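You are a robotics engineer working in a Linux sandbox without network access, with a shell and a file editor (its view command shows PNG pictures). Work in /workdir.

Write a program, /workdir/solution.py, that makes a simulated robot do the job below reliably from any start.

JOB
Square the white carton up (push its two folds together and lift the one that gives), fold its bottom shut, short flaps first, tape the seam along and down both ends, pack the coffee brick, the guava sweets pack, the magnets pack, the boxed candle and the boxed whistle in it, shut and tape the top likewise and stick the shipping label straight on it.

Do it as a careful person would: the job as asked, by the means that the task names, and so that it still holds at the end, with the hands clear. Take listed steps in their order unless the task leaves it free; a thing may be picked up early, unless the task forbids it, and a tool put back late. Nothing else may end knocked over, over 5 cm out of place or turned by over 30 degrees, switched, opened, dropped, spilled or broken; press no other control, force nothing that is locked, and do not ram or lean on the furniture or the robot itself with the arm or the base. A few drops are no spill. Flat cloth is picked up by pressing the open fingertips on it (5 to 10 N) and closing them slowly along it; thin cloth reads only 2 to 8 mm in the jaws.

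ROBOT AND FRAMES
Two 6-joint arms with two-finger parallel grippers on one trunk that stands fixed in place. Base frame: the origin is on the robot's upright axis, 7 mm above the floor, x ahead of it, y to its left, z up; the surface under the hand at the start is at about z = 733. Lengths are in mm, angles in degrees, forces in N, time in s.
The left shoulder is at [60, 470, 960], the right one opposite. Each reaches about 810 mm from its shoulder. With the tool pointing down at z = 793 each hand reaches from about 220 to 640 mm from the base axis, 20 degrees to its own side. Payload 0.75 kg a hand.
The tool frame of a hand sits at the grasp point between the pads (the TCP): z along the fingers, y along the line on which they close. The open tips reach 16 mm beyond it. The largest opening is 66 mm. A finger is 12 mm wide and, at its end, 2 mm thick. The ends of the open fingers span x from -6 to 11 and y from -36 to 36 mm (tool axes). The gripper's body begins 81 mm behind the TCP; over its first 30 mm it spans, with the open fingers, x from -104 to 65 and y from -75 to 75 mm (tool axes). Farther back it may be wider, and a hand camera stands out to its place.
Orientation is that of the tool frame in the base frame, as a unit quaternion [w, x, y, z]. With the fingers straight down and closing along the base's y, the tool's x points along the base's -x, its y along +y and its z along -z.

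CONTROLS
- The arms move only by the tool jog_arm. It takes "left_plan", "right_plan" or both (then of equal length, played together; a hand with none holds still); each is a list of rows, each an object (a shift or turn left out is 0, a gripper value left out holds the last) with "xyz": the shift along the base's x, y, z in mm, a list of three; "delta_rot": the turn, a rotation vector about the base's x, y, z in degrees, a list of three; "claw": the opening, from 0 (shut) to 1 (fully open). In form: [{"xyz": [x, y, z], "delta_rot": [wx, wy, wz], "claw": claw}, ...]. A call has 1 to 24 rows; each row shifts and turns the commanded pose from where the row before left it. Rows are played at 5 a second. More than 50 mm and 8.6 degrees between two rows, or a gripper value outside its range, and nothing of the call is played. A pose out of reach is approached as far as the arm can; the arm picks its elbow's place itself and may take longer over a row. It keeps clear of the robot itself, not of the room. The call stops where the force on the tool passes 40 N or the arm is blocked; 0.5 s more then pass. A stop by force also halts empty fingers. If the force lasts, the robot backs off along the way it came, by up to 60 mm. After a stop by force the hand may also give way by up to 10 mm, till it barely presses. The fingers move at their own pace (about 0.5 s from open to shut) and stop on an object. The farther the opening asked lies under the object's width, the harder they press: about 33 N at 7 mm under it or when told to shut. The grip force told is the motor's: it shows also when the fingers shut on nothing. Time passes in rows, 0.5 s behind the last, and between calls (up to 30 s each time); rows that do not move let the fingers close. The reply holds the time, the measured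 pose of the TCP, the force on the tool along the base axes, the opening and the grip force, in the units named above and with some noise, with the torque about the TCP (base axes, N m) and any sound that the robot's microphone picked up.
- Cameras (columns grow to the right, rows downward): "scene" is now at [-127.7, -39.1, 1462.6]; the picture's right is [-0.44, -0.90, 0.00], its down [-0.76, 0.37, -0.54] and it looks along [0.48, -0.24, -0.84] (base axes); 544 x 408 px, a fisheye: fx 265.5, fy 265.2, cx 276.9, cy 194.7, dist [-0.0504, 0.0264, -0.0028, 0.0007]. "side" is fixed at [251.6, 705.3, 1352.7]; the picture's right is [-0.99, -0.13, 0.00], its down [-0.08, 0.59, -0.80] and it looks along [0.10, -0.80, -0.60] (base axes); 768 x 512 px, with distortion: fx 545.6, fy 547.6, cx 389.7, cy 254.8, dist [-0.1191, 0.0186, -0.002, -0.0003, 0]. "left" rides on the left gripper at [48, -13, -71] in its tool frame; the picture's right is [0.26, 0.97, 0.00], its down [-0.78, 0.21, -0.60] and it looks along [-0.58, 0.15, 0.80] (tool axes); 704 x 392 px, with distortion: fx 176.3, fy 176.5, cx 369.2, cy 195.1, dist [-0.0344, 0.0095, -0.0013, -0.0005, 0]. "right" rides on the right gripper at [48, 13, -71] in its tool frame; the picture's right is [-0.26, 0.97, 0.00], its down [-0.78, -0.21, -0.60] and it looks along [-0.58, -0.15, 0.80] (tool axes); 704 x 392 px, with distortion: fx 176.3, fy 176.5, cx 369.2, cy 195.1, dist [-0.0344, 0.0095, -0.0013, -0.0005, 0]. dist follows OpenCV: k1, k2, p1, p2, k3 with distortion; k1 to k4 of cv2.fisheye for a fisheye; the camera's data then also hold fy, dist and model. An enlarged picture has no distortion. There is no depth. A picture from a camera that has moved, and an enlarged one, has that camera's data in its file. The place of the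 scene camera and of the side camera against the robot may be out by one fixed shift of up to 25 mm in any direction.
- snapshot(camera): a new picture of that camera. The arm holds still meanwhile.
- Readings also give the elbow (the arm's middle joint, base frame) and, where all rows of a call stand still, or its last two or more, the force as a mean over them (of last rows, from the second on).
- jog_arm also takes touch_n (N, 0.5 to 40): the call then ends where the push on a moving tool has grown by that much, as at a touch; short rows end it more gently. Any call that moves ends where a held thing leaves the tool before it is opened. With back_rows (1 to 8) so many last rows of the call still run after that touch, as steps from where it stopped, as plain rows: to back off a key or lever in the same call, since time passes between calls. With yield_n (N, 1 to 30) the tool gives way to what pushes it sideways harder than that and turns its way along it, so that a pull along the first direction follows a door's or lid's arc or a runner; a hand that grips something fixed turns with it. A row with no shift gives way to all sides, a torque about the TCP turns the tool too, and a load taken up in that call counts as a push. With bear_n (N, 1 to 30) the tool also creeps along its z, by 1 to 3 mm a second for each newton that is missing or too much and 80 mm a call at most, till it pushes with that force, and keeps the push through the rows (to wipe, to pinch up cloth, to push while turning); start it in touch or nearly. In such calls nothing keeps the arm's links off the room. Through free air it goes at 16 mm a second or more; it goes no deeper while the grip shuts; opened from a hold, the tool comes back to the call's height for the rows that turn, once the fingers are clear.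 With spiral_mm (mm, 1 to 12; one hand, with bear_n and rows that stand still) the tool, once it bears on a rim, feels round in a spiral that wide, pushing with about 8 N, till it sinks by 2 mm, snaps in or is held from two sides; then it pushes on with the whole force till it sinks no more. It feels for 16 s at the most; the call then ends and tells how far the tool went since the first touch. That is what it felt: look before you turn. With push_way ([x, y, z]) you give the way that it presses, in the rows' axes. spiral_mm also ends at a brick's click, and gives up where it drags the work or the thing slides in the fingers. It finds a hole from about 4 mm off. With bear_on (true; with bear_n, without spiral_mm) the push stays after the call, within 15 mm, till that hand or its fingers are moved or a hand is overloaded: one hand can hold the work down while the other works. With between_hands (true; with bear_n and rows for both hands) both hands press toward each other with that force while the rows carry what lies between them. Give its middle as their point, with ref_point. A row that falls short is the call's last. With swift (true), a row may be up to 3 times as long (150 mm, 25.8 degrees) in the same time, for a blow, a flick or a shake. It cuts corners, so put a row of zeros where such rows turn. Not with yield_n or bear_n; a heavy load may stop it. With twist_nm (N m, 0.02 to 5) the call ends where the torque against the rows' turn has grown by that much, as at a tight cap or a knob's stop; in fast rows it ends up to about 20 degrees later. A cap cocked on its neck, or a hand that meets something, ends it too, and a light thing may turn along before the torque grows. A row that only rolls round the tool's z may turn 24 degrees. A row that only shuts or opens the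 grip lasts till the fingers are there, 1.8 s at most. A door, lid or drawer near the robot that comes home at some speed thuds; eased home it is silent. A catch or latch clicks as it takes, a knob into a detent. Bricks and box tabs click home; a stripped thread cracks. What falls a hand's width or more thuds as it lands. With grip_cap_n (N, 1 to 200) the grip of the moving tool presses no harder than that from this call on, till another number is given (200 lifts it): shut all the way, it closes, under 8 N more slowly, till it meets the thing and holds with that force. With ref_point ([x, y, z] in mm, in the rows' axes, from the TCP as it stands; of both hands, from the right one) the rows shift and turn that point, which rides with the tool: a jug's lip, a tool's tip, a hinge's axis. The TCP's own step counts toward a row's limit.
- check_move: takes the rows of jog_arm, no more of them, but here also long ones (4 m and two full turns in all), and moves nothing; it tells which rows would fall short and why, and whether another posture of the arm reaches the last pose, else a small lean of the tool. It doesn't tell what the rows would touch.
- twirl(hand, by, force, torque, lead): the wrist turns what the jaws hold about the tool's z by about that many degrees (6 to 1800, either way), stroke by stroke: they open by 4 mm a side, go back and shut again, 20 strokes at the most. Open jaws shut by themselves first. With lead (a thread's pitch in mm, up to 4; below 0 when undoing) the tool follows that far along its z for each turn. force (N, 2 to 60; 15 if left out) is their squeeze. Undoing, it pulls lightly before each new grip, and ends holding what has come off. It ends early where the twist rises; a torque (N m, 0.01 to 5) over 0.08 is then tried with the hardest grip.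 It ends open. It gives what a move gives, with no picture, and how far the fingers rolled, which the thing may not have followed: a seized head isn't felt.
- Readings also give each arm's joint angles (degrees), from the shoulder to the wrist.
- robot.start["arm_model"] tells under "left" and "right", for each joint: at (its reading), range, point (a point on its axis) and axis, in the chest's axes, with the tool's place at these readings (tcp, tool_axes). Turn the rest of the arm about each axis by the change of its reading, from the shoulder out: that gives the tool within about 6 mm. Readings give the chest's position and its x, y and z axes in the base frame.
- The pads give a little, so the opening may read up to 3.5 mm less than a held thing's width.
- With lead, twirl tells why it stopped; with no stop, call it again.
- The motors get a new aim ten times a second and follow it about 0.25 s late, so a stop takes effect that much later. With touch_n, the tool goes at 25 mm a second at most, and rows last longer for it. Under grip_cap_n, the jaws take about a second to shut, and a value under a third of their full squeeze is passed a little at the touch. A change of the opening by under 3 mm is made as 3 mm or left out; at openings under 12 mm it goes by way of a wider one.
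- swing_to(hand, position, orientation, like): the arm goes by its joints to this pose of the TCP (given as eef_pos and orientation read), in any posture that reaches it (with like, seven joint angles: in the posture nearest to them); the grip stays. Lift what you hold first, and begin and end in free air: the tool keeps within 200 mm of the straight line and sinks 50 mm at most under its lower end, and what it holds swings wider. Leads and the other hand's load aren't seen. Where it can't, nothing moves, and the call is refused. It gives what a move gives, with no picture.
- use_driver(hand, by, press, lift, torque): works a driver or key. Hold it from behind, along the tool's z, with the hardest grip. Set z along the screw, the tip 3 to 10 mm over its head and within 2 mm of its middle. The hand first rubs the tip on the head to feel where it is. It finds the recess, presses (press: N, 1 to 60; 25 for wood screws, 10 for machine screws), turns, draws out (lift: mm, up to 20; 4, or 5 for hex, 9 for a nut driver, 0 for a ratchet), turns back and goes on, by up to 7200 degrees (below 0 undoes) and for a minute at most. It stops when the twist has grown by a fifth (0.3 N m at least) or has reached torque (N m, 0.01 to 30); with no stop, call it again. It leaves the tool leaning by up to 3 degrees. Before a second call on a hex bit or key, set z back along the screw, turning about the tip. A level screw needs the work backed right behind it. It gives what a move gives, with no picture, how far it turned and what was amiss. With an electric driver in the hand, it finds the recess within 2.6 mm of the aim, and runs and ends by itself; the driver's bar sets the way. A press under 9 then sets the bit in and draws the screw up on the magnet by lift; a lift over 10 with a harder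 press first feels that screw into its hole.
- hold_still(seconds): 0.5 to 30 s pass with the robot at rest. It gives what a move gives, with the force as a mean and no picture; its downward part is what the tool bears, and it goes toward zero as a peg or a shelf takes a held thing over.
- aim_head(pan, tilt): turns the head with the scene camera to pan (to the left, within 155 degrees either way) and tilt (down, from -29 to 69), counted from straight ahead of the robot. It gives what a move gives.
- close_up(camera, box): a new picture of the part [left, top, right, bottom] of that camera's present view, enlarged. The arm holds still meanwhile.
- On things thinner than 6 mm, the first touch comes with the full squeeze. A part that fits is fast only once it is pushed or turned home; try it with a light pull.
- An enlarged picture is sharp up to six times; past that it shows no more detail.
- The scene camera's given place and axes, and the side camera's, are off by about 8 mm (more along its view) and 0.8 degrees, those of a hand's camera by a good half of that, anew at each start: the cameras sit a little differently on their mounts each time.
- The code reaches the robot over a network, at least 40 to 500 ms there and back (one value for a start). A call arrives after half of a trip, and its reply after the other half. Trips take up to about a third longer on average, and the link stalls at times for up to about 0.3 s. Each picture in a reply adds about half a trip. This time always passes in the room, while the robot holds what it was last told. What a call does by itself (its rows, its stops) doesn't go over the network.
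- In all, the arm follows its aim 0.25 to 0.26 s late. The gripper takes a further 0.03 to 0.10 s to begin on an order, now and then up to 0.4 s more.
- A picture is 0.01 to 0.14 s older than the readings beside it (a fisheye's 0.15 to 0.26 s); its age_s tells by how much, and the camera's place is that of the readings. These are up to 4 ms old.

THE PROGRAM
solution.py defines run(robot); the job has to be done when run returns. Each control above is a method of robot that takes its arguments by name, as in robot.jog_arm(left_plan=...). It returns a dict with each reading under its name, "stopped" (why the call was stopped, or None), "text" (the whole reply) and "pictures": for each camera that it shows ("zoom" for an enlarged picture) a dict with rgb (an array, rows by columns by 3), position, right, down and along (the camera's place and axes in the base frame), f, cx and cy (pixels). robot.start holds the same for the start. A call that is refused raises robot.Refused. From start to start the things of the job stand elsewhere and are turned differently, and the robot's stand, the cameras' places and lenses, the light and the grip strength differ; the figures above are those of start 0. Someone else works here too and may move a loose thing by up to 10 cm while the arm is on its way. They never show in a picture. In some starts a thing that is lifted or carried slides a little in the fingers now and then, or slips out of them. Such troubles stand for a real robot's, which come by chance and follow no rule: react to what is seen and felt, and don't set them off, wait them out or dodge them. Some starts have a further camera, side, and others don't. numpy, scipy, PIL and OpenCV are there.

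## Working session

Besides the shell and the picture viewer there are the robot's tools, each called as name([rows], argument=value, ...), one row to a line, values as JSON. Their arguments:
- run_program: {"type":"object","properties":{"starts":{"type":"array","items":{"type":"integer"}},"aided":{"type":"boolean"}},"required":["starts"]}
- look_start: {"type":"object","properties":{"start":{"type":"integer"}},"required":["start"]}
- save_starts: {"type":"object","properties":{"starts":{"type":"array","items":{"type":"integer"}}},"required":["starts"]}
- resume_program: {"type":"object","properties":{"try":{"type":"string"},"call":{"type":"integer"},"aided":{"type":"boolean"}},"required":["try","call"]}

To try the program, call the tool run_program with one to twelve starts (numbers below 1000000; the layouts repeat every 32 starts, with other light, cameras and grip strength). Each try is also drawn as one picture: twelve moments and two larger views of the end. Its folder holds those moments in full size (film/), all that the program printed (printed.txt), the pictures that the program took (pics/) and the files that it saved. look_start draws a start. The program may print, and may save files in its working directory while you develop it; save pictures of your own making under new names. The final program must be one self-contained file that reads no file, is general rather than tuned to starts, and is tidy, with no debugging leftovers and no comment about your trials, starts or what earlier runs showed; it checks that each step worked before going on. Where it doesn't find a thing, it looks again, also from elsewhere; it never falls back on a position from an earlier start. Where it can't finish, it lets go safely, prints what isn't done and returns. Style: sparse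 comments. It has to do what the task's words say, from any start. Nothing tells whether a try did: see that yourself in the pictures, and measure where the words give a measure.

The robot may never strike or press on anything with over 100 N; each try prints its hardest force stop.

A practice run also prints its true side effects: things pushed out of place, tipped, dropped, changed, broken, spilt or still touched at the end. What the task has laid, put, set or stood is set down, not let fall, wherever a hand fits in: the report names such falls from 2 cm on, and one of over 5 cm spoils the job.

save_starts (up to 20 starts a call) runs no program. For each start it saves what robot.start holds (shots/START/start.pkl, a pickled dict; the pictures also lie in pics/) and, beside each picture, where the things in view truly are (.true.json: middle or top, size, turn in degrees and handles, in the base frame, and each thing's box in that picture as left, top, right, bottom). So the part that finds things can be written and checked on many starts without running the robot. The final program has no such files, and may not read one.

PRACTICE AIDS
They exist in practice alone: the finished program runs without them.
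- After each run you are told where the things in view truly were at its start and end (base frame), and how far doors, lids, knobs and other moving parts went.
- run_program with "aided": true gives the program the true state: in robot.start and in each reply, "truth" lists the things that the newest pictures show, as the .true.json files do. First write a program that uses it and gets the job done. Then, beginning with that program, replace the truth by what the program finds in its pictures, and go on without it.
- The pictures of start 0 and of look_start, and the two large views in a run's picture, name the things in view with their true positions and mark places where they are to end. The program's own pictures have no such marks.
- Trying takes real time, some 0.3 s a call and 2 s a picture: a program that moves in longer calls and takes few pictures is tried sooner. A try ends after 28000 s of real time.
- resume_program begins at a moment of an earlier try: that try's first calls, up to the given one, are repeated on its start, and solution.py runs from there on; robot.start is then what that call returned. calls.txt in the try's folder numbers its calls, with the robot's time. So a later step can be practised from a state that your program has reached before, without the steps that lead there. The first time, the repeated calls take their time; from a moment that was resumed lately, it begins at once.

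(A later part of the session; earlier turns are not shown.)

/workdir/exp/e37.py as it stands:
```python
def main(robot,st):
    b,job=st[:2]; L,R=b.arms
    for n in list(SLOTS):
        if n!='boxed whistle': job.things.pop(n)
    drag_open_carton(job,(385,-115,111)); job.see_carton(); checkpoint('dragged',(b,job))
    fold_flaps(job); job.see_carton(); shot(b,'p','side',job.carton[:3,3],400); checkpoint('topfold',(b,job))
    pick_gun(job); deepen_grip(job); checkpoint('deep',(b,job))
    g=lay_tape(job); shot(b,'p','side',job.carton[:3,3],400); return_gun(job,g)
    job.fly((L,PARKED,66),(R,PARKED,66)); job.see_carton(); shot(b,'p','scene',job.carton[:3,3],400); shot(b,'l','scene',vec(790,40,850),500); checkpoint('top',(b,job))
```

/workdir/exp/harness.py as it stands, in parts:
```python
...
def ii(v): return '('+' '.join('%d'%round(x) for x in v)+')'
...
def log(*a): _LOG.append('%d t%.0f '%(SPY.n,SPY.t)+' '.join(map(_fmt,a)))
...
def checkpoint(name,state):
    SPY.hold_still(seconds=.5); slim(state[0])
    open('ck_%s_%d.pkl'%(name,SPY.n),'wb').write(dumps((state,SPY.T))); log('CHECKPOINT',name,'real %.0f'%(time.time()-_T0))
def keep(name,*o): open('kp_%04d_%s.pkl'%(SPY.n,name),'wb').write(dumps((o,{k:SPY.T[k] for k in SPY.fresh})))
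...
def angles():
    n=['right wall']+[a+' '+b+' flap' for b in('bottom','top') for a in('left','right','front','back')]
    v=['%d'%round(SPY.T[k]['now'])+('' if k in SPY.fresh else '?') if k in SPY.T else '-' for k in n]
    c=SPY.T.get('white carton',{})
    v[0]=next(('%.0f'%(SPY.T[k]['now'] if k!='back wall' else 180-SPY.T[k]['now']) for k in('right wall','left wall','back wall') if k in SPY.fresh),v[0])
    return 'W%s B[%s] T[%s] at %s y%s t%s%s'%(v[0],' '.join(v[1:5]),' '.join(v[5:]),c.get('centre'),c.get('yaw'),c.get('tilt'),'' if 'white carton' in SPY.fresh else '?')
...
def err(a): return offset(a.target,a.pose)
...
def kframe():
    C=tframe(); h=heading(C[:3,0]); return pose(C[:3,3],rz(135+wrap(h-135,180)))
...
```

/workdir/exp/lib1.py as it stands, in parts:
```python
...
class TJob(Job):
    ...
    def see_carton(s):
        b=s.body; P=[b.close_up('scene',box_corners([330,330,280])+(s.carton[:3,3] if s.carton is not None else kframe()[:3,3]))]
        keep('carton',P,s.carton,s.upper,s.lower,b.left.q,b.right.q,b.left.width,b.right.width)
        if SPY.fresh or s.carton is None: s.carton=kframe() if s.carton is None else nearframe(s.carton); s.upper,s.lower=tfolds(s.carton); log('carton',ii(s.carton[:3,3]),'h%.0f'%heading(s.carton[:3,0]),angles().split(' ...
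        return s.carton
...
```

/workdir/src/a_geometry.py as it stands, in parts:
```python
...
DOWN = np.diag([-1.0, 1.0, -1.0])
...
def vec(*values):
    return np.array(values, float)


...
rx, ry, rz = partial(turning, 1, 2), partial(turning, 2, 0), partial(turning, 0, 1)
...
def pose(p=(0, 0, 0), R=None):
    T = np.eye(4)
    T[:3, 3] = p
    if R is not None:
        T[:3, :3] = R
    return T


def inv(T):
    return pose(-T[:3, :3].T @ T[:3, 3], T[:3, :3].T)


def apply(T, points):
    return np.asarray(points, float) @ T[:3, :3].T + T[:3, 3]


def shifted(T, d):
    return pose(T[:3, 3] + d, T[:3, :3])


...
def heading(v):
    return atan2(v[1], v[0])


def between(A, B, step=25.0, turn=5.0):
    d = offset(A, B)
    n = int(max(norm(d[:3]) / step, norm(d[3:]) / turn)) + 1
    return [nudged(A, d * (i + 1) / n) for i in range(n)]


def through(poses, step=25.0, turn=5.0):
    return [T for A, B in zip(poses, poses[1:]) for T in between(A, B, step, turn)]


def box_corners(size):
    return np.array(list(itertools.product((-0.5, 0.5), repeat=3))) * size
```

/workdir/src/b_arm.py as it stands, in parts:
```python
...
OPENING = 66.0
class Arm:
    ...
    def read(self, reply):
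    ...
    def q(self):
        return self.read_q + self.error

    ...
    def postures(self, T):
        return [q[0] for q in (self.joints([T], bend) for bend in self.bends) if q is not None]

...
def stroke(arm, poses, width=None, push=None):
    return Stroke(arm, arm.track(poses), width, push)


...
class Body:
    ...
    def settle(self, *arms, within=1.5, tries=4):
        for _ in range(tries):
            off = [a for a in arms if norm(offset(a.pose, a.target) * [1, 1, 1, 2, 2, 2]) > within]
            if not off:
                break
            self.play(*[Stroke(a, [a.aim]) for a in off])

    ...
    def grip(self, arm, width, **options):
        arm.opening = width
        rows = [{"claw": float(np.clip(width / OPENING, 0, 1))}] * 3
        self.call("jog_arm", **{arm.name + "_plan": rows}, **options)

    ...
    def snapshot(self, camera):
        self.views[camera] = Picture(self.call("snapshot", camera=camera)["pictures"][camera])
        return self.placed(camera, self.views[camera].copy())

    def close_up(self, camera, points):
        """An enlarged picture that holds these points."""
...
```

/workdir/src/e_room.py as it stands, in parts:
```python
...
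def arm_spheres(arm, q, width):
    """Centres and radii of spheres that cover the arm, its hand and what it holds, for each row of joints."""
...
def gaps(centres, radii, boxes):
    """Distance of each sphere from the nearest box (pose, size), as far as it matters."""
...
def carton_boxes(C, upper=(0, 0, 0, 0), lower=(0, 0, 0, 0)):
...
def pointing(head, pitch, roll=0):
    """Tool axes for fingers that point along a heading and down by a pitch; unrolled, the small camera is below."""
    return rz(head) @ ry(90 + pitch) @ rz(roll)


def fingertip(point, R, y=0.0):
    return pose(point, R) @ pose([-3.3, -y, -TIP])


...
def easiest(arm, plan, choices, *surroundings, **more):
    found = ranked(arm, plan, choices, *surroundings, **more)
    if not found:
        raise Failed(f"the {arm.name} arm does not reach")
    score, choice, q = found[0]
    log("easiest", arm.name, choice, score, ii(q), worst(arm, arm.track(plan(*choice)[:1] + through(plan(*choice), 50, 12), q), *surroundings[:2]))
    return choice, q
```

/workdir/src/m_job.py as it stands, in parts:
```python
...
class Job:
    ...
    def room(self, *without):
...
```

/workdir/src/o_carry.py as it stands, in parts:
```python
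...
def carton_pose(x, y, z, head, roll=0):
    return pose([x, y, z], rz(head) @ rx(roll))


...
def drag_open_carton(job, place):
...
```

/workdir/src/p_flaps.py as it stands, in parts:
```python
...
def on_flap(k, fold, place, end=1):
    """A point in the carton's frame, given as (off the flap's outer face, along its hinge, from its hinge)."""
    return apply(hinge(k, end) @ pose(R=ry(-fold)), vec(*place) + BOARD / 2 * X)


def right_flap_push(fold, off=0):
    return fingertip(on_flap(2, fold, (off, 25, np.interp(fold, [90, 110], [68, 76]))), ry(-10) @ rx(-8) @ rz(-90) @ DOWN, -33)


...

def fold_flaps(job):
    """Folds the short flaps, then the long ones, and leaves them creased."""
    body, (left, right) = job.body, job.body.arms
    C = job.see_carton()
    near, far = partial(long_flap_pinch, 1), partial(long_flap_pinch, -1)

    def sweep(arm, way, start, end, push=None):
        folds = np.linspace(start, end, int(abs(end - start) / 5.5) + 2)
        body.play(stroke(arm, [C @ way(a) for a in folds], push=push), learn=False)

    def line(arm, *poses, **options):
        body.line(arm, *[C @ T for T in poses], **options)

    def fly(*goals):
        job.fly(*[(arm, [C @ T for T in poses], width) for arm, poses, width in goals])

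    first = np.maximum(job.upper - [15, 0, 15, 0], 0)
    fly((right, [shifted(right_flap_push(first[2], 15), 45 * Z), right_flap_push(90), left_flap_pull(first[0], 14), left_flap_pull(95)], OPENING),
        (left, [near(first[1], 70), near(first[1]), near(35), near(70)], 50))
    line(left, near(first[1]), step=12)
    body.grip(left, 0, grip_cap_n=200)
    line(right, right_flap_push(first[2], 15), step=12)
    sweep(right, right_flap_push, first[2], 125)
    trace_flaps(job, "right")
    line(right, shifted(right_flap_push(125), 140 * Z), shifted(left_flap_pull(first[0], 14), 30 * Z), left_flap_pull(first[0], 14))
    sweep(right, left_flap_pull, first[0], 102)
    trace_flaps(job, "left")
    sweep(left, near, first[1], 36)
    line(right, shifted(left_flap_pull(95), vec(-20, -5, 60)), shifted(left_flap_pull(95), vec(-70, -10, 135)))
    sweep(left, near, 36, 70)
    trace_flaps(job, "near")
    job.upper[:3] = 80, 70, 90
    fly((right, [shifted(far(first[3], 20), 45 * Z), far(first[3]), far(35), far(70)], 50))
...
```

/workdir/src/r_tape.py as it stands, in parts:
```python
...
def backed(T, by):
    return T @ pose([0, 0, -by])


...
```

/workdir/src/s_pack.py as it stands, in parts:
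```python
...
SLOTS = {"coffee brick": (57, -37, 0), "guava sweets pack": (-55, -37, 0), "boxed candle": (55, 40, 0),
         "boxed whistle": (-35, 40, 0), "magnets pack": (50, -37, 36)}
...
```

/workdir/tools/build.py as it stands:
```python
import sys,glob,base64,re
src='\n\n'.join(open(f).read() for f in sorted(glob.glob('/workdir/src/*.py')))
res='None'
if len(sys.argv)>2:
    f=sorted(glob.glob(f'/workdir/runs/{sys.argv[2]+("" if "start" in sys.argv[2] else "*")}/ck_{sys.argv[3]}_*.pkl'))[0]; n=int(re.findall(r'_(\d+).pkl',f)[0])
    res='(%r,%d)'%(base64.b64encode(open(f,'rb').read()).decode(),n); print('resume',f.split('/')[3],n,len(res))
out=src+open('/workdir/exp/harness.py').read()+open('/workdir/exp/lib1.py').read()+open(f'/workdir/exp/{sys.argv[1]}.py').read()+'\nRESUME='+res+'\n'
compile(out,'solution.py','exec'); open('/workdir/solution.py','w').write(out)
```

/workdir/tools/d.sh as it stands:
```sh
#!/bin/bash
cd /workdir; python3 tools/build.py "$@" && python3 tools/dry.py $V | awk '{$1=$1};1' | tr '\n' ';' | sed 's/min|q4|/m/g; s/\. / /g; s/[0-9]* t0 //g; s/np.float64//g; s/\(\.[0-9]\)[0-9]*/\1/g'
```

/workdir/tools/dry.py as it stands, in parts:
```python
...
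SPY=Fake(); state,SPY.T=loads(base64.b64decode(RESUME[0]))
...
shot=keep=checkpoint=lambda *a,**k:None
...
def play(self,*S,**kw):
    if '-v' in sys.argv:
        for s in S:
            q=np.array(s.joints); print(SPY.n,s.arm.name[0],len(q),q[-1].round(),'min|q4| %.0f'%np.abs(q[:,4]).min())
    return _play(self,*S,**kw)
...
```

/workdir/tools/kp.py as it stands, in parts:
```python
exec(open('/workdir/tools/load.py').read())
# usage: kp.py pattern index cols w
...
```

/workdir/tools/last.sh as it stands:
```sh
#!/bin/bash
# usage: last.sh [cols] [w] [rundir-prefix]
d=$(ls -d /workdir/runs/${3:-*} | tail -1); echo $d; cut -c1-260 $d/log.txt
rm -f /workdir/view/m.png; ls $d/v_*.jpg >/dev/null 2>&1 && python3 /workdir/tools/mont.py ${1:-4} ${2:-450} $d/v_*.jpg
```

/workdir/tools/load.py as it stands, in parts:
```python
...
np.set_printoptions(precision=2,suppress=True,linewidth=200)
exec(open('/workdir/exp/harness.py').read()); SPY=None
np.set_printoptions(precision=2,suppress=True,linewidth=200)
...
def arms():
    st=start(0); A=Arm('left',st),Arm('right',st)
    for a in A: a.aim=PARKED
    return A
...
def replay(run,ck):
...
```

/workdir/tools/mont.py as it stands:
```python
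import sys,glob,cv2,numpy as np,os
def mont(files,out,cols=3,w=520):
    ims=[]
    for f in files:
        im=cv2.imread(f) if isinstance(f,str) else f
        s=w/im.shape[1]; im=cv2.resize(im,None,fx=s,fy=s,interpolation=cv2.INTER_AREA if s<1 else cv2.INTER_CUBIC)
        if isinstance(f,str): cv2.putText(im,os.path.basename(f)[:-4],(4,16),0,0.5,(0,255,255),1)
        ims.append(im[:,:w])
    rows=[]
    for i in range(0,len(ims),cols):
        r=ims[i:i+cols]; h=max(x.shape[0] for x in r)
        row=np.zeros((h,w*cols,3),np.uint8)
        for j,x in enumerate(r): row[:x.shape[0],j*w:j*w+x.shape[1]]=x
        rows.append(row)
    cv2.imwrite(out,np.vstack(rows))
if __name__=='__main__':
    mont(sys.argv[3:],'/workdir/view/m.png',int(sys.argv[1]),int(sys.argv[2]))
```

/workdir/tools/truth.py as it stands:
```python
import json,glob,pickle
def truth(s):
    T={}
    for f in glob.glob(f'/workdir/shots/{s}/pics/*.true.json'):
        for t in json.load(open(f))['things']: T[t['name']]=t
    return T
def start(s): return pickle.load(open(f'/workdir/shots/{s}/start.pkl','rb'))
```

resume_program(try="078_start22", call=321, aided=true)

```text
start 22: the program ran to its end; ended at 939 s after 81 calls; force stops 1, the hardest at 47 N; side effects: order gun is still touched; picture: runs/079_start22/film.png
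truly, at the start (base frame, mm): white carton middle [428.0, -30.0, 738.0], turned -93.0 degrees; coffee brick middle [273.0, 204.0, 754.0], turned -102.0 degrees; white carton inside top [383.0, -27.0, 824.0], turned -93.0 degrees; guava sweets pack middle [392.0, 288.0, 751.0], turned 140.0 degrees; magnets pack middle [436.0, 171.0, 748.0], turned 114.0 degrees; boxed candle middle [539.0, 291.0, 755.0], turned -97.0 degrees; boxed whistle middle [613.0, 75.0, 753.0], turned -148.0 degrees; shipping label middle [666.0, -241.0, 811.0], turned -82.0 degrees; white carton back wall middle [420.0, -199.0, 747.0], turned to 178.0 degrees (shut 90.0, open 0.0); white carton back bottom flap middle [326.0, -195.0, 747.0], turned to 0.0 degrees (shut 90.0, open 0.0); white carton back top flap middle [514.0, -204.0, 747.0], turned to 0.0 degrees (shut 90.0, open 0.0); white carton front bottom flap middle [334.0, -25.0, 738.0], turned to 0.0 degrees (shut 90.0, open 0.0); white carton left wall middle [430.0, 6.0, 744.0], turned to 2.0 degrees (shut 90.0, open 0.0); white carton left bottom flap middle [340.0, 10.0, 744.0], turned to 0.0 degrees (shut 90.0, open 0.0); white carton front top flap middle [522.0, -34.0, 738.0], turned to 0.0 degrees (shut 90.0, open 0.0); white carton left top flap middle [519.0, 1.0, 744.0], turned to 0.0 degrees (shut 90.0, open 0.0)
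truly, at the end (base frame, mm): white carton middle [494.0, -169.0, 788.0], turned -65.0 degrees; coffee brick middle [432.0, -143.0, 761.0], turned 116.0 degrees; guava sweets pack middle [475.0, -255.0, 758.0], turned -65.0 degrees; magnets pack middle [431.0, -159.0, 791.0], turned -62.0 degrees; boxed candle middle [361.0, -181.0, 762.0], turned 116.0 degrees; boxed whistle middle [623.0, 80.0, 753.0], turned -139.0 degrees; shipping label middle [666.0, -241.0, 811.0], turned -82.0 degrees; red tape gun middle [530.0, -456.0, 992.0], turned 112.0 degrees; white carton right top flap middle [458.0, -300.0, 872.0], turned to 31.4 degrees (shut 90.0, open 0.0); white carton right wall middle [468.0, -320.0, 788.0], turned to 87.7 degrees (shut 90.0, open 0.0); white carton front top flap middle [494.0, -169.0, 882.0], turned to -1.2 degrees (shut 90.0, open 0.0); white carton back top flap middle [340.0, -249.0, 882.0], turned to 0.4 degrees (shut 90.0, open 0.0); label feeder middle [692.0, -237.0, 773.0], turned -82.0 degrees; white carton back wall middle [339.0, -249.0, 788.0], turned to 92.3 degrees (shut 90.0, open 0.0); white carton front bottom flap middle [455.0, -188.0, 738.0], turned to 90.0 degrees (shut 90.0, open 0.0); white carton back bottom flap middle [378.0, -231.0, 738.0], turned to 90.0 degrees (shut 90.0, open 0.0)
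truly, parts that move: white carton back wall turns from 90 (shut) to 0 (open) degrees: 178 at the start, 92.3 to 178 on the way, 92.3 at the end; white carton back bottom flap turns from 90 (shut) to 0 (open) degrees: 0 at the start, 0 to 90.3 on the way, 90 at the end; white carton back top flap turns from 90 (shut) to 0 (open) degrees: 0 at the start, 0 to 1.3 on the way, 0.4 at the end; white carton front bottom flap turns from 90 (shut) to 0 (open) degrees: 0 at the start, 0 to 90.2 on the way, 90 at the end; white carton left wall turns from 90 (shut) to 0 (open) degrees: 2 at the start, 2 to 87.7 on the way, 87.7 at the end; white carton left bottom flap turns from 90 (shut) to 0 (open) degrees: 0 at the start, 0 to 90 on the way, 89.7 at the end; white carton front top flap turns from 90 (shut) to 0 (open) degrees: 0 at the start, -7.4 to 1.9 on the way, -1.2 at the end; white carton left top flap turns from 90 (shut) to 0 (open) degrees: 0 at the start, -2.3 to 30.8 on the way, 14 at the end
<run_path>.Failed: the left arm does not reach
```

```bash
cd /workdir && tools/last.sh 2 700 | tail -70
```

```text
/workdir/runs/079_start22
321 t744 easiest left (1, 15, 180) 13.97 (63 8 101 7 58 -26) 
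321 t744 easiest right (-1, 30, 0) 13.93 (38 26 78 28 62 -66) 
324 t753 pinched W88 B[90 90? 90? 90?] T[2 0 0 1] (0 -1 0 0) e (-3 1 -3) (-1 1 1) F (-1 2 3) (2 1 3) 2.50 2.30
325 t757 dragged W88 B[90 90 90? 90?] T[2 0 1 1] (52 -123 2 16) e (-1 0 -2) (2 -2 1) F (-4 11 -2) (-8 -5 0) 2.50 2.30
328 t761 carton off (-1 -5 0 0 0 0)
328 t761 carton (384 -120 788) h111 W88 B[90 90 90? 90?] T[1 0 0 0]
329 t763 CHECKPOINT dragged real 23
330 t763 carton off (0 0 0 0 0 0)
330 t763 carton (384 -120 788) h111 W88 B[90 90 90? 90?] T[1 0 0 0]
339 t789 right W88 B[90 90? 90 90] T[1 60 0 0] (36 -50 0 20) e (-1 0 2) (2 10 5) F (-1 4 2) (-6 4 17) 0.00 66.00
341 t798 left W88 B[90 90? 90 90] T[31 31 0 0] (35 -57 0 14) e (-1 0 2) (3 8 26) F (-1 4 2) (-2 -5 26) 0.00 66.00
344 t806 near W88 B[90 90? 90 90?] T[14 31 0 0] (41 -81 0 9) e (1 0 -2) (-1 -1 -7) F (-3 2 3) (-1 0 -4) 0.00 66.00
350 t821 TEXT ['stopped in row 3 (right hand): the force on the tool passed its limit at 47 N (the readings are from after the stop); the commanded pose is now the measured one']
350 t821 far W88 B[90 90? 90 90?] T[14 31 -1 0] (30 -76 0 8) e (1 0 -1) (0 0 0) F (0 0 -1) (-7 -1 2) 0.00 0.00
361 t850 shut W88 B[90 90 90? 90?] T[14 58 -1 0] (32 -89 0 5) e (-5 10 -25) (5 0 15) F (0 0 2) (3 1 4) 66.00 13.60
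363 t852 carton off (32 -89 0 0 0 5)
363 t852 carton (416 -209 788) h115 W88 B[90? 90 90? 90?] T[14 58 -1 0]
365 t855 CHECKPOINT topfold real 119
367 t855 gun not seen
367 t855 easiest right (-12,) 11.62 (8 12 91 159 -79 6) 
385 t907 gun off (gun axes) (17 5 11) (0 -4 -1) tilt 85 w 66.00 21.60
393 t918 gun off (gun axes) (1 6 0) (0 -1 -1) tilt 84 w 21.60 54.70
400 t930 CHECKPOINT deep real 203
402 t939 
 line 1512, in main|g=lay_tape(job); shot(b,'p','side',job.carton[:3,3],400); return_gun(job,g)|
 line 1107, in lay_tape|press_seam(job)|
 line 1082, in press_seam|job.fly((left, [at(95), at(0)], OPENING))|
 line 832, in fly|raise Failed(f"the {arm.name} arm does not reach")|<run_path>.Failed: the left arm does not reach
402 t939 END real 214
```

View /workdir/view/m.png

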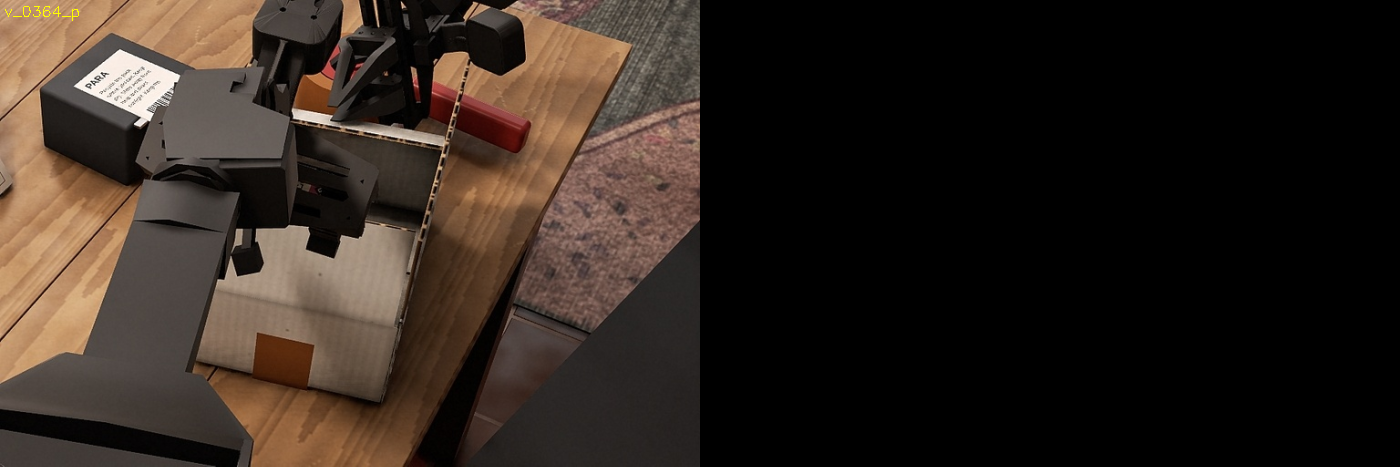

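```bash
cd /workdir && cat > /tmp/t.py <<'EOF'
exec(open('/workdir/tools/load.py').read())
for n,k,b,kw in replay('079','078_start22/ck_packed*'):
    if 328<=n<=339:
        K=kframe(); print(n,k,list(kw)[:2],[len(v) for v in kw.values() if isinstance(v,list)],ii(K[:3,3]),round(heading(K[:3,0])),angles().split(' at')[0][-14:],'L',ii(apply(inv(K)@b.left.pose,[3,0,16])),ii(b.left.q),'R',ii(apply(inv(K)@b.right.pose,[3,0,16])),ii(b.right.q),b.left.width)
EOF
python3 /tmp/t.py
```

```text
Traceback (most recent call last):
  File "/tmp/t.py", line 2, in <module>
    for n,k,b,kw in replay('079','078_start22/ck_packed*'):
                    ~~~~~~^^^^^^^^^^^^^^^^^^^^^^^^^^^^^^^^
  File "<string>", line 46, in replay
  File "<string>", line 36, in loads
  File "<string>", line 33, in persistent_load
KeyError: 'TJob'
```

```bash
cd /workdir && sed -i "s#^exec(open('/workdir/exp/harness.py').read()); SPY=None#exec(open('/workdir/exp/harness.py').read()); exec(open('/workdir/exp/lib1.py').read()); SPY=None#" tools/load.py && python3 /tmp/t.py
```

```text
329 hold_still ['seconds'] [] (384 -120 788) 111 0?] T[1 0 0 0] L (82 86 161) (68 38 52 0 75 -1) R (-78 -89 160) (24 35 62 30 83 -90) 50.1
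331 jog_arm ['right_plan'] [18] (384 -120 788) 111 0?] T[1 0 0 0] L (82 86 161) (68 38 52 0 75 -1) R (-105 -26 166) (30 16 88 9 67 7) 50.1
332 jog_arm ['left_plan'] [12] (384 -120 788) 111 0?] T[1 0 0 0] L (68 -35 204) (58 20 89 -7 17 18) R (-105 -26 166) (30 16 88 9 67 7) 50.1
333 swing_to ['hand', 'position'] [3, 4, 7] (384 -120 788) 111 90] T[1 0 0 0] L (120 -73 254) (51 9 112 -10 -19 28) R (-105 -26 166) (30 16 88 9 67 7) 50.1
334 jog_arm ['left_plan'] [14] (384 -120 788) 111 0?] T[1 0 0 0] L (156 87 121) (68 21 132 -2 -53 1) R (-105 -26 166) (30 16 88 9 67 7) 50.1
335 jog_arm ['left_plan'] [7] (398 -139 788) 116 90] T[7 0 0 0] L (118 84 115) (68 29 117 -2 -47 2) R (-84 -13 166) (30 16 88 9 67 7) 50.1
336 jog_arm ['left_plan', 'grip_cap_n'] [3] (397 -142 788) 118 90] T[1 0 0 0] L (124 78 113) (68 30 117 -2 -47 2) R (-82 -12 166) (30 16 88 9 67 7) 0.0
337 jog_arm ['right_plan'] [5] (399 -142 788) 118 0?] T[1 2 0 0] L (126 77 113) (68 30 117 -2 -47 2) R (-80 -11 141) (30 16 92 10 61 7) 0.0
338 jog_arm ['right_plan'] [24] (420 -170 788) 131 0] T[1 60 0 0] L (175 47 113) (68 30 117 -2 -47 2) R (35 -28 15) (41 32 93 10 44 13) 0.0
339 jog_arm ['right_plan'] [1] (420 -170 788) 131 0] T[1 60 0 0] L (175 47 113) (68 30 117 -2 -47 2) R (35 -28 15) (41 32 93 10 44 13) 0.0
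```

```bash
cd /workdir; cat > /tmp/t.py <<'EOF'
exec(open('/workdir/tools/load.py').read())
L,R=arms(); C=carton_pose(385,-115,788,111)
cb=carton_boxes(C); B=[cb[i] for i in(0,3,6,9,4,10)]
things=[(C@pose([57,-37,-44+30]),vec(90,55,60)),(C@pose([0,0,-44+19]),vec(240,170,38))]
for a in (112,125):
  for y in (25,10,0,-15):
    for lx in (-8,-15,-22):
      out=[]
      for ly,fy in((-10,-33),(-20,-33),(-20,0)):
        T=C@fingertip(on_flap(2,a,(0,y,76)),ry(ly)@rx(lx)@rz(-90)@DOWN,fy); q=R.postures(T)
        if not q: out.append('none'); continue
        s=arm_spheres(R,q[0],66 if fy else 0); g=gaps(*s,B); out.append('%d(s%d)/%d'%(g.min(),g.argmin(),gaps(*s,things).min()))
      print(a,y,lx,out)
EOF
python3 /tmp/t.py; grep -E "right|left|near" runs/066*/log.txt | cut -c1-150
```

```text
112 25 -8 ['4(s40)/14', '3(s40)/24', '-7(s40)/24']
112 25 -15 ['10(s40)/14', '9(s40)/24', '-1(s40)/24']
112 25 -22 ['13(s43)/14', '13(s43)/24', '11(s40)/24']
112 10 -8 ['3(s40)/15', '1(s40)/24', '-9(s40)/24']
112 10 -15 ['7(s43)/14', '7(s43)/24', '4(s40)/24']
112 10 -22 ['-1(s43)/14', '-1(s43)/24', '-1(s43)/24']
112 0 -8 ['5(s40)/17', '4(s40)/24', '-5(s40)/24']
112 0 -15 ['-2(s43)/17', '-2(s43)/24', '-2(s43)/24']
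112 0 -22 ['-11(s43)/17', '-11(s43)/24', '-11(s43)/24']
112 -15 -8 ['-6(s43)/25', '-6(s43)/24', '-6(s43)/24']
112 -15 -15 ['-12(s43)/24', '-12(s43)/24', '-12(s43)/24']
112 -15 -22 ['-4(s44)/24', '-4(s44)/24', '-4(s44)/24']
125 25 -8 ['-10(s40)/3', '-11(s40)/9', '-19(s40)/9']
125 25 -15 ['-4(s40)/2', '-5(s40)/9', '-16(s40)/9']
125 25 -22 ['9(s40)/2', '8(s40)/8', '0(s40)/8']
125 10 -8 ['-12(s40)/3', '-13(s40)/9', '-24(s40)/9']
125 10 -15 ['2(s40)/3', '1(s40)/9', '-5(s40)/9']
125 10 -22 ['-1(s43)/3', '-1(s43)/8', '-1(s43)/8']
125 0 -8 ['-8(s40)/7', '-9(s40)/9', '-16(s40)/9']
125 0 -15 ['-2(s43)/7', '-2(s43)/9', '-2(s43)/9']
125 0 -22 ['-11(s43)/7', '-11(s43)/8', '-11(s43)/8']
125 -15 -8 ['-6(s43)/9', '-6(s43)/9', '-6(s43)/9']
125 -15 -15 ['-12(s43)/9', '-12(s43)/9', '-12(s43)/9']
125 -15 -22 ['-4(s44)/9', '-4(s44)/8', '-12(s41)/8']
92 t219 right W87 B[44 128 0 -1] T[0? 0 1? 0] (2 6 0 0) e (1 0 -1) (-1 1 5) F (-1 3 0) (1 3 7) 2.30
94 t226 left W88 B[92 100 0 -1] T[0? 0? 1? 1] (2 6 0 -1) e (2 1 -1) (4 1 12) F (0 5 -1) (1 -2 10) 2.30
95 t229 near W88 B[92 100 30 0] T[0? 0? 1? 1] (2 5 0 -1) e (-1 -1 3) (4 1 12) F (-3 4 2) (3 -1 11) 3.00
98 t234 near W88 B[89 87 66 0] T[0 0? 1? 1?] (-1 2 0 -1) e (0 -1 3) (0 0 -1) F (-2 5 3) (-1 0 -3) 2.80
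```

```bash
cd /workdir && python3 - <<'EOF'
s=open('src/p_flaps.py').read()
s=s.replace('''def right_flap_push(fold, off=0):
    return fingertip(on_flap(2, fold, (off, 25, np.interp(fold, [90, 110], [68, 76]))), ry(-10) @ rx(-8) @ rz(-90) @ DOWN, -33)
''','''def short_flap_push(side, lean, fold, off=0):
    point = on_flap(1 - side, fold, (off, -22 * side, np.interp(fold, [90, 110], [68, 76])))
    return fingertip(point, ry(side * lean) @ rx(-20) @ rz(-90) @ DOWN, 33 * side)
''')
s=s.replace('''partial(long_flap_pinch, -1)
''','''partial(long_flap_pinch, -1)
    right_flap_push = partial(short_flap_push, -1, 10)
''')
s=s.replace('first[2], 125)','first[2], 122)').replace('right_flap_push(125)','right_flap_push(122)')
s=s.replace('''def fold_flaps(job):''','''def crease_short_flaps(job):
    """Both at once, so that the carton stays where it is."""
    body = job.body
    ways = {a: [job.carton @ T for T in [shifted(short_flap_push(a.side, 28, 0, 15), 45 * Z), short_flap_push(a.side, 28, 0, 15)]
                + [short_flap_push(a.side, 28, fold) for fold in range(0, 95, 6)]] for a in body.arms}
    job.fly(*[(a, ways[a], OPENING) for a in body.arms])
    body.play(*[stroke(a, through(ways[a], 12) + between(ways[a][-1], shifted(ways[a][-1], 100 * Z))) for a in body.arms])
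    job.upper[::2] = 47


def fold_flaps(job):''')
s=s.replace('''    C = job.see_carton()
''','''    job.see_carton()
    if job.upper[0] < 38:
        crease_short_flaps(job)
        job.see_carton()
    C = job.carton
''')
open('src/p_flaps.py','w').write(s)
s=open('exp/e37.py').read()
s=s.replace('''    for n in list(SLOTS):
        if n!='boxed whistle': job.things.pop(n)
    drag_open_carton(job,(385,-115,111)); job.see_carton(); checkpoint('dragged',(b,job))
''','')
open('exp/e37.py','w').write(s)
EOF
V=-v tools/d.sh e37 079 dragged | cut -c1-900
```

```text
resume 079_start22 329 28176
0 l 15 [ 64 23 81 -23 49 100.] m 49;0 r 15 [ 22 7 103 34 51 -11.] m 51;1 l 26 [ 64 43 48 -20 61 96.] m 42;1 r 26 [ 34 10 102 30 44 1.] m 30;3 r 9 [37 10 99 5 50 16.] m 47;4 l 17 [ 68 23 86 -12 18 50.] m 18;6 l 11 [ 68 21 132 -2 -53 1.] m 16;7 l 6 [ 68 30 117 -2 -47 2.] m 47;9 r 4 [ 37 13 103 5 42 15.] m 42;10 r 18 [ 43 26 106 3 26 21.] m 26;11 r 13 [43 29 85 32 51 7.] m 29;12 r 14 [38 35 92 40 42 -8.] m 42;13 l 8 [ 59 34 115 -21 -52 47.] m 47;14 r 7 [29 21 85 31 64 -1.] m 45;15 l 8 [ 54 42 111 -28 -63 83.] m 52;16 r 17 [ 18 26 71 -20 19 26.] m 19;18 r 15 [ 9 46 71 -104 -96 60.] m 17;19 r 5 [ 11 51 73 -104 -92 55.] m 92;21 r 14 [ 9 47 99 -94 -88 -36.] m 87;22 l 6 [ 57 36 114 -24 -55 57.] m 55;24 l 6 [ 53 28 129 -26 -62 55.] m 56;25 l 22 [ 43 10 98 -11 -15 11.] m 15;27 l 14 [64 33 76 4 39 -8.] m 15;28 l 2 [ 62 34 76 6 38 -11.] m 38;29 l 8 [ 59 37 77 9 35 -16.] m 35;31 r 6 [ -0 47 97 -101 -
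```

resume_program(try="079_start22", call=329, aided=true)

```text
start 22: the program ran to its end; ended at 1080 s after 138 calls; force stops 0; side effects: none; picture: runs/080_start22/film.png
truly, at the start (base frame, mm): white carton middle [428.0, -30.0, 738.0], turned -93.0 degrees; coffee brick middle [273.0, 204.0, 754.0], turned -102.0 degrees; white carton inside top [383.0, -27.0, 824.0], turned -93.0 degrees; guava sweets pack middle [392.0, 288.0, 751.0], turned 140.0 degrees; magnets pack middle [436.0, 171.0, 748.0], turned 114.0 degrees; boxed candle middle [539.0, 291.0, 755.0], turned -97.0 degrees; boxed whistle middle [613.0, 75.0, 753.0], turned -148.0 degrees; shipping label middle [666.0, -241.0, 811.0], turned -82.0 degrees; white carton back wall middle [420.0, -199.0, 747.0], turned to 178.0 degrees (shut 90.0, open 0.0); white carton back bottom flap middle [326.0, -195.0, 747.0], turned to 0.0 degrees (shut 90.0, open 0.0); white carton back top flap middle [514.0, -204.0, 747.0], turned to 0.0 degrees (shut 90.0, open 0.0); white carton front bottom flap middle [334.0, -25.0, 738.0], turned to 0.0 degrees (shut 90.0, open 0.0); white carton left wall middle [430.0, 6.0, 744.0], turned to 2.0 degrees (shut 90.0, open 0.0); white carton left bottom flap middle [340.0, 10.0, 744.0], turned to 0.0 degrees (shut 90.0, open 0.0); white carton front top flap middle [522.0, -34.0, 738.0], turned to 0.0 degrees (shut 90.0, open 0.0); white carton left top flap middle [519.0, 1.0, 744.0], turned to 0.0 degrees (shut 90.0, open 0.0)
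truly, at the end (base frame, mm): white carton middle [465.0, -90.0, 788.0], turned -72.0 degrees; coffee brick middle [407.0, -57.0, 761.0], turned 109.0 degrees; white carton inside top [382.0, -117.0, 744.0], turned -72.0 degrees; guava sweets pack middle [435.0, -174.0, 758.0], turned -73.0 degrees; magnets pack middle [404.0, -73.0, 791.0], turned -70.0 degrees; boxed candle middle [333.0, -85.0, 762.0], turned 109.0 degrees; boxed whistle middle [623.0, 80.0, 753.0], turned -139.0 degrees; shipping label middle [666.0, -241.0, 811.0], turned -82.0 degrees; white carton right top flap middle [407.0, -196.0, 835.0], turned to 90.0 degrees (shut 90.0, open 0.0); white carton right wall middle [422.0, -236.0, 788.0], turned to 87.7 degrees (shut 90.0, open 0.0); red tape gun middle [527.0, -456.0, 765.0], turned 8.0 degrees; white carton back top flap middle [343.0, -137.0, 839.0], turned to 90.2 degrees (shut 90.0, open 0.0)
truly, parts that move: white carton back wall turns from 90 (shut) to 0 (open) degrees: 178 at the start, 92.3 to 178 on the way, 92.3 at the end; white carton back bottom flap turns from 90 (shut) to 0 (open) degrees: 0 at the start, 0 to 90 on the way, 90 at the end; white carton back top flap turns from 90 (shut) to 0 (open) degrees: 0 at the start, 0 to 90.3 on the way, 90.2 at the end; white carton front bottom flap turns from 90 (shut) to 0 (open) degrees: 0 at the start, 0 to 90 on the way, 90 at the end; white carton left wall turns from 90 (shut) to 0 (open) degrees: 2 at the start, 2 to 87.7 on the way, 87.7 at the end; white carton left bottom flap turns from 90 (shut) to 0 (open) degrees: 0 at the start, 0 to 89.8 on the way, 89.7 at the end; white carton front top flap turns from 90 (shut) to 0 (open) degrees: 0 at the start, 0 to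 90.3 on the way, 90.3 at the end; white carton left top flap turns from 90 (shut) to 0 (open) degrees: 0 at the start, 0 to 93.1 on the way, 90 at the end
```

```bash
cd /workdir && tools/last.sh 2 600 | tail -70 | cut -c1-170
```

```text
/workdir/runs/080_start22
330 t763 carton off (0 0 0 0 0 0)
330 t763 carton (384 -120 788) h111 W88 B[90? 90 90? 90?] T[1 0 0 0]
334 t775 carton off (0 0 0 0 0 0)
334 t775 carton (384 -120 788) h111 W88 B[90? 90 90? 90?] T[37 41 0 0]
342 t797 right W88 B[90? 90 90 90] T[37 125 0 0] (1 0 0 0) e (0 -2 0) (1 2 4) F (-2 5 4) (2 3 5) 2.50 65.80
344 t805 left W88 B[90? 90? 90 90] T[93 99 0 0] (0 0 0 0) e (0 -2 0) (4 2 10) F (-1 5 2) (0 -2 11) 2.50 66.00
347 t813 near W88 B[90? 90? 90 90] T[87 89 1 66] (0 0 0 -1) e (2 0 2) (1 1 0) F (-2 5 5) (-2 0 -4) 2.80 66.00
353 t831 far W88 B[90? 90 90? 90?] T[89 89 68 67] (-1 -1 0 -1) e (1 0 1) (3 -1 2) F (-2 4 3) (5 -2 3) 2.50 2.50
364 t858 shut W88 B[90? 90? 90? 90] T[90 90 90 89] (-1 -1 0 -2) e (-4 -1 0) (1 0 -1) F (1 -4 15) (-7 0 3) 65.10 14.50
366 t860 carton off (0 0 0 0 0 -2)
366 t860 carton (383 -120 788) h108 W88 B[90? 90 90? 90?] T[89 89 46 45]
368 t863 CHECKPOINT topfold real 158
370 t863 gun not seen
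370 t863 easiest right (-12,) 11.62 (8 12 91 159 -79 6) 
387 t910 gun off (gun axes) (21 5 12) (0 -4 0) tilt 86 w 66.00 21.60
396 t922 gun off (gun axes) (1 6 -1) (0 0 0) tilt 85 w 21.60 54.70
405 t936 CHECKPOINT deep real 241
413 t958 carton off (0 0 0 0 0 0)
413 t958 carton (383 -121 788) h108 W88 B[90? 90? 90 90] T[90 89? 90 90]
414 t961 aim (-161 0 -48) read (-161 2 -50) true (-169 0 -52) F (0 -2 -1) 16.10 (0 0 0)
418 t964 gun off (gun axes) (-1 8 3) (0 2 1) tilt 92 w 64.90 16.10
419 t967 aim (-138 0 -48) read (-139 -3 -49) true (-139 -2 -48) F (0 2 -10) 16.10 (0 0 0)
420 t971 TEXT ['heard: rip, rip, rip']
420 t971 aim (-128 0 -5) read (-128 0 -6) true (-135 -3 -10) F (-5 1 -9) 16.80 (0 0 0)
422 t978 aim (-106 0 26) read (-107 -1 27) true (-107 -6 23) F (-3 5 -5) 16.10 (0 0 0)
424 t978 gun off (gun axes) (3 0 -4) (0 1 -1) tilt 90 w 65.10 16.10
425 t981 aim (-106 0 12) read (-105 -2 14) true (-106 -2 14) F (0 -2 0) 16.10 (0 0 0)
426 t986 TEXT ['heard: rip, rip, rip']
426 t986 aim (-35 0 12) read (-40 2 12) true (-40 2 12) F (-4 3 4) 16.10 (0 0 0)
427 t988 easiest left (130, 20, 0) 9.95 (34 55 61 73 79 -115) 
432 t1004 TEXT ['heard: rip, rip, rip, rip']
433 t1006 TEXT ['heard: rip']
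433 t1006 aim (120 0 12) read (117 1 13) true (118 -3 12) F (-6 3 2) 16.10 (0 0 0)
435 t1013 aim (144 0 -4) read (145 1 1) true (145 -5 -4) F (3 -1 -2) 16.10 (0 0 0)
440 t1017 gun off (gun axes) (4 -3 -8) (0 -1 0) tilt 86 w 0.00 16.10
441 t1020 aim (138 0 -4) read (137 -1 -13) true (137 -1 -12) F (13 -8 -7) 16.10 (0 0 0)
442 t1024 TEXT ['heard: rip, rip, rip']
442 t1024 aim (128 0 -36) read (126 -1 -36) true (138 11 -45) F (3 1 -1) 17.50 (0 0 0)
443 t1027 TEXT ['heard: snap']
443 t1027 aim (128 0 -36) read (125 -1 -43) true (143 22 -49) F (14 -4 -8) 18.20 (0 0 0)
444 t1032 aim (161 0 70) read (159 -2 64) true (161 19 68) F (9 -5 -5) 16.10 (0 0 0)
446 t1033 easiest right (0, -12) 12.57 (10 13 95 159 -73 7) 
450 t1044 gun off (gun axes) (-26 -10 -26) (1 32 2) tilt 39 w 0.00 16.30
454 t1052 gun off (gun axes) (-12 -13 -1) (0 3 -1) tilt 13 w 0.00 16.10
458 t1060 gun off (gun axes) (-9 -11 0) (0 0 -1) tilt 0 w 0.00 44.40
464 t1077 carton off (0 0 0 0 0 0)
464 t1077 carton (384 -120 788) h108 W88 B[90? 90? 90? 90?] T[90? 90 90? 90]
467 t1080 CHECKPOINT top real 476
467 t1080 END real 476
```

View /workdir/view/m.png

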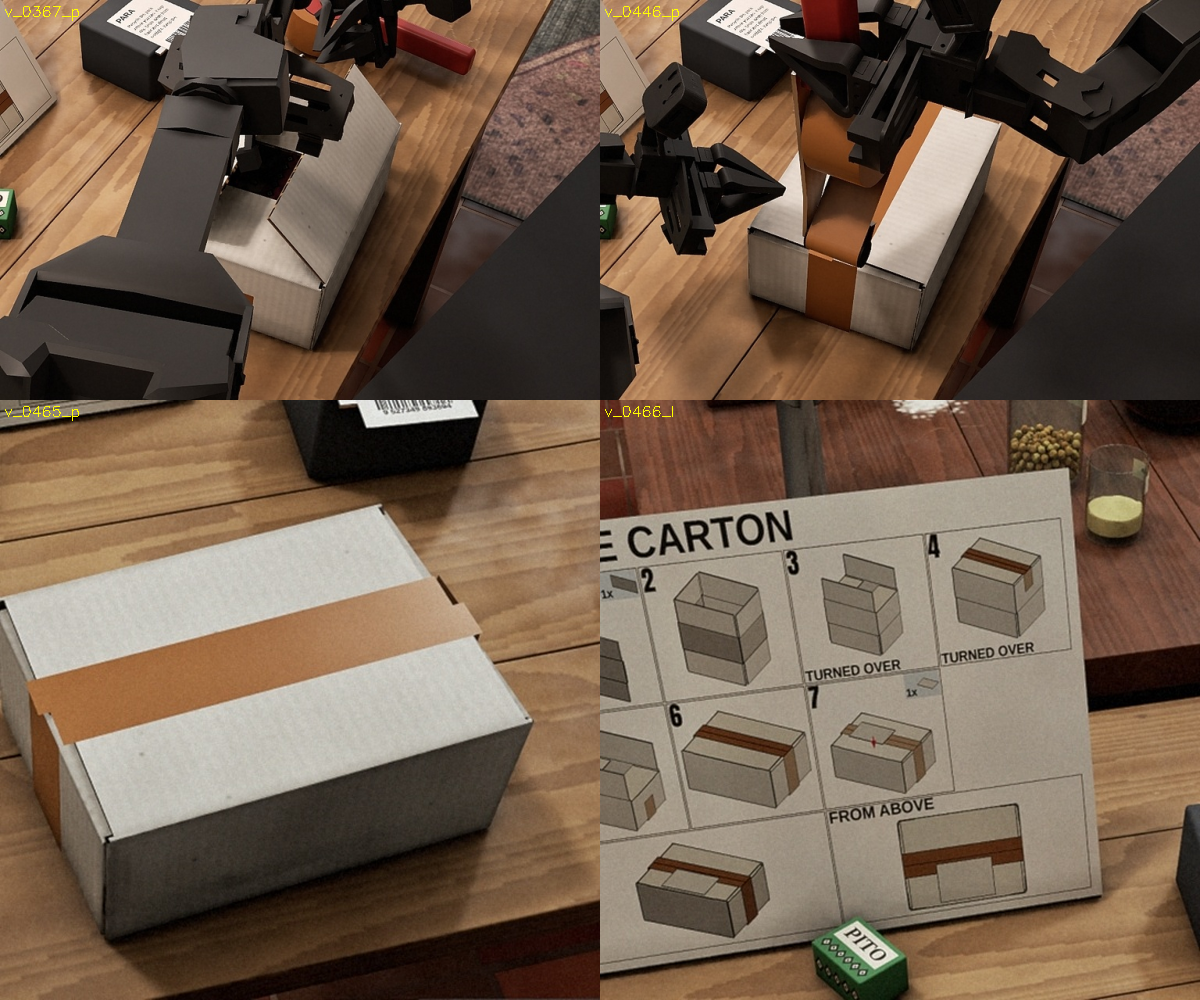

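```bash
cd /workdir; cat > /tmp/t.py <<'EOF'
exec(open('/workdir/tools/load.py').read())
for n,k,b,kw in replay('080','079_start22/ck_dragged*'): pass
print(SPY.T['shipping label']); print(SPY.T.get('label feeder')); print(list(SPY.T))
print(SPY.T['coffee brick'])
for s in range(32):
    t=truth(s)['shipping label']; print(s,ii(t['centre']),round(t['yaw']+90),end=' | ')
im=cv2.imread('/workdir/runs/080_start22/film.png'); cv2.imwrite('/workdir/view/m.png',im[600:])
EOF
python3 /tmp/t.py
```

```text
{'name': 'shipping label', 'centre': [666.0, -241.0, 811.0], 'size': [76.0, 114.0, 0.0], 'yaw': -82.0, 'tilt': 0, 'foot_top_z': [810.0, 812.0]}
{'name': 'label feeder', 'centre': [692.0, -237.0, 773.0], 'size': [120.0, 118.0, 75.0], 'yaw': -82.0, 'tilt': 0, 'foot_top_z': [736.0, 811.0]}
['white carton', 'coffee brick', 'inside', 'guava sweets pack', 'magnets pack', 'boxed candle', 'boxed whistle', 'shipping label', 'back wall', 'back bottom flap', 'back top flap', 'front bottom flap', 'left wall', 'left bottom flap', 'front top flap', 'left top flap', 'red tape gun', 'right bottom flap', 'label feeder', 'leaflet', 'right wall', 'right top flap']
{'name': 'coffee brick', 'centre': [407.0, -57.0, 761.0], 'size': [100.0, 55.0, 36.0], 'yaw': 109.0, 'tilt': 0, 'foot_top_z': [743.0, 779.0]}
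0 (621 -266 808) -19 | 1 (708 -240 818) -15 | 2 (466 -402 814) -18 | 3 (671 -209 825) 9 | 4 (637 -93 824) 3 | 5 (657 -150 819) 27 | 6 (513 -284 815) -29 | 7 (532 -239 821) -7 | 8 (616 -365 811) -18 | 9 (681 -309 814) 20 | 10 (598 -163 819) -32 | 11 (586 -265 817) 3 | 12 (441 -425 817) -24 | 13 (537 -185 809) -4 | 14 (739 -249 806) -9 | 15 (630 -228 808) -23 | 16 (570 -402 813) -7 | 17 (558 -275 811) 8 | 18 (645 -156 823) -4 | 19 (674 -162 823) 19 | 20 (600 -158 811) 22 | 21 (589 -177 818) -37 | 22 (666 -241 811) 8 | 23 (551 -283 807) -11 | 24 (593 -262 807) 13 | 25 (568 -212 812) 9 | 26 (614 -105 815) 8 | 27 (581 -284 807) -31 | 28 (576 -409 816) -14 | 29 (633 -91 824) 5 | 30 (601 -312 818) -19 | 31 (667 -286 822) 21 | 
```

View /workdir/view/m.png

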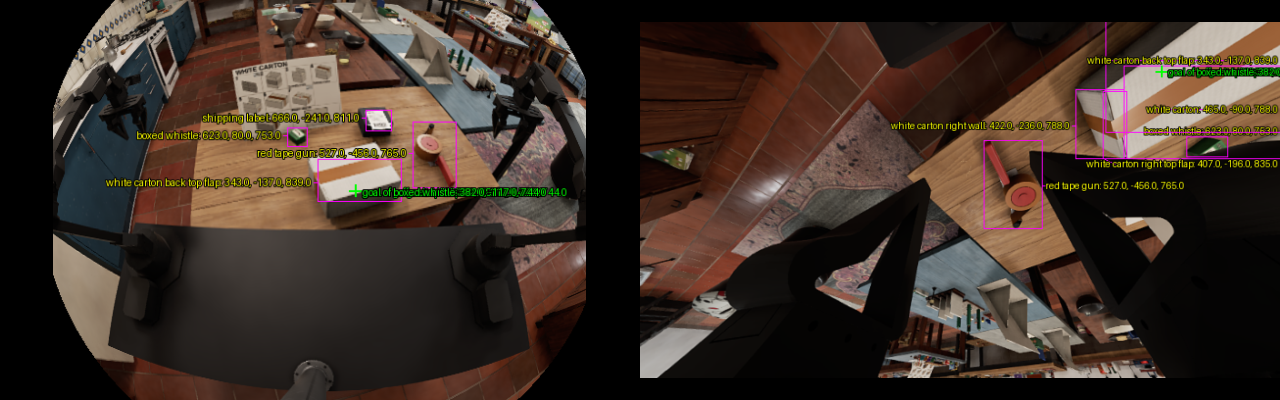

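```bash
cd /workdir && cat > exp/e38.py <<'EOF'
def tl(b,t):
    R=b.right; l=SPY.T['shipping label']; log(t,'' if 'shipping label' in SPY.fresh else '?',l['centre'],l['yaw'],l['tilt'],l['size'],l['foot_top_z'],'tool',ii(apply(inv(R.pose),l['centre'])),'e',ii(err(R)),'F',ii(R.force),R.width)
def main(robot,st):
    b,job=st[:2]; L,R=b.arms
    t=SPY.T['shipping label']; E=pose(t['centre'],rz(t['yaw']+90))@pose([-57,0,0])
    g=lambda h,p,r,back=0: backed(E@fingertip([13,0,0],pointing(h,p,r)),back)
    c,q=easiest(R,lambda *c:[g(*c,35),g(*c),shifted(g(*c,60),80*Z)],[(0,12),(22,),(90,-90)],job.room('feeder'),30)
    job.fly((R,q,30)); b.settle(R); keep('label',[b.snapshot('right'),b.close_up('scene',box_corners([200]*3)+t['centre'])]); shot(b,'a','right'); tl(b,'pre')
    b.line(R,g(*c),step=6); b.settle(R); b.grip(R,0,grip_cap_n=200); tl(b,'grip'); shot(b,'g','side',E[:3,3],200)
    for k in (1,2,3,4):
        b.line(R,shifted(g(*c,15*k),25*k*Z),step=4,learn=False); tl(b,'pull')
        if k in(1,2,4): shot(b,'p','side',E[:3,3]+20*k*Z,300)
    shot(b,'h','right'); checkpoint('label',(b,job,c))
EOF
V=-v tools/d.sh e38 080 top | cut -c1-900
```

```text
resume 080_start22 467 27948
0 r 31 [ 29 37 112 -149 40 -107.] m 36;3 r 6 [ 28 42 104 -149 37 -108.] m 37;5 r 9 [ 28 36 108 -147 36 -110.] m 36;6 r 9 [ 29 30 112 -144 34 -113.] m 34;7 r 9 [ 30 24 115 -139 32 -117.] m 32;8 r 9 [ 31 18 117 -134 30 -123.] m 30;dry ok;9;calls;easiest right (0, 22, 90) 13.2 (29 37 112 -149 40 -107);
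```

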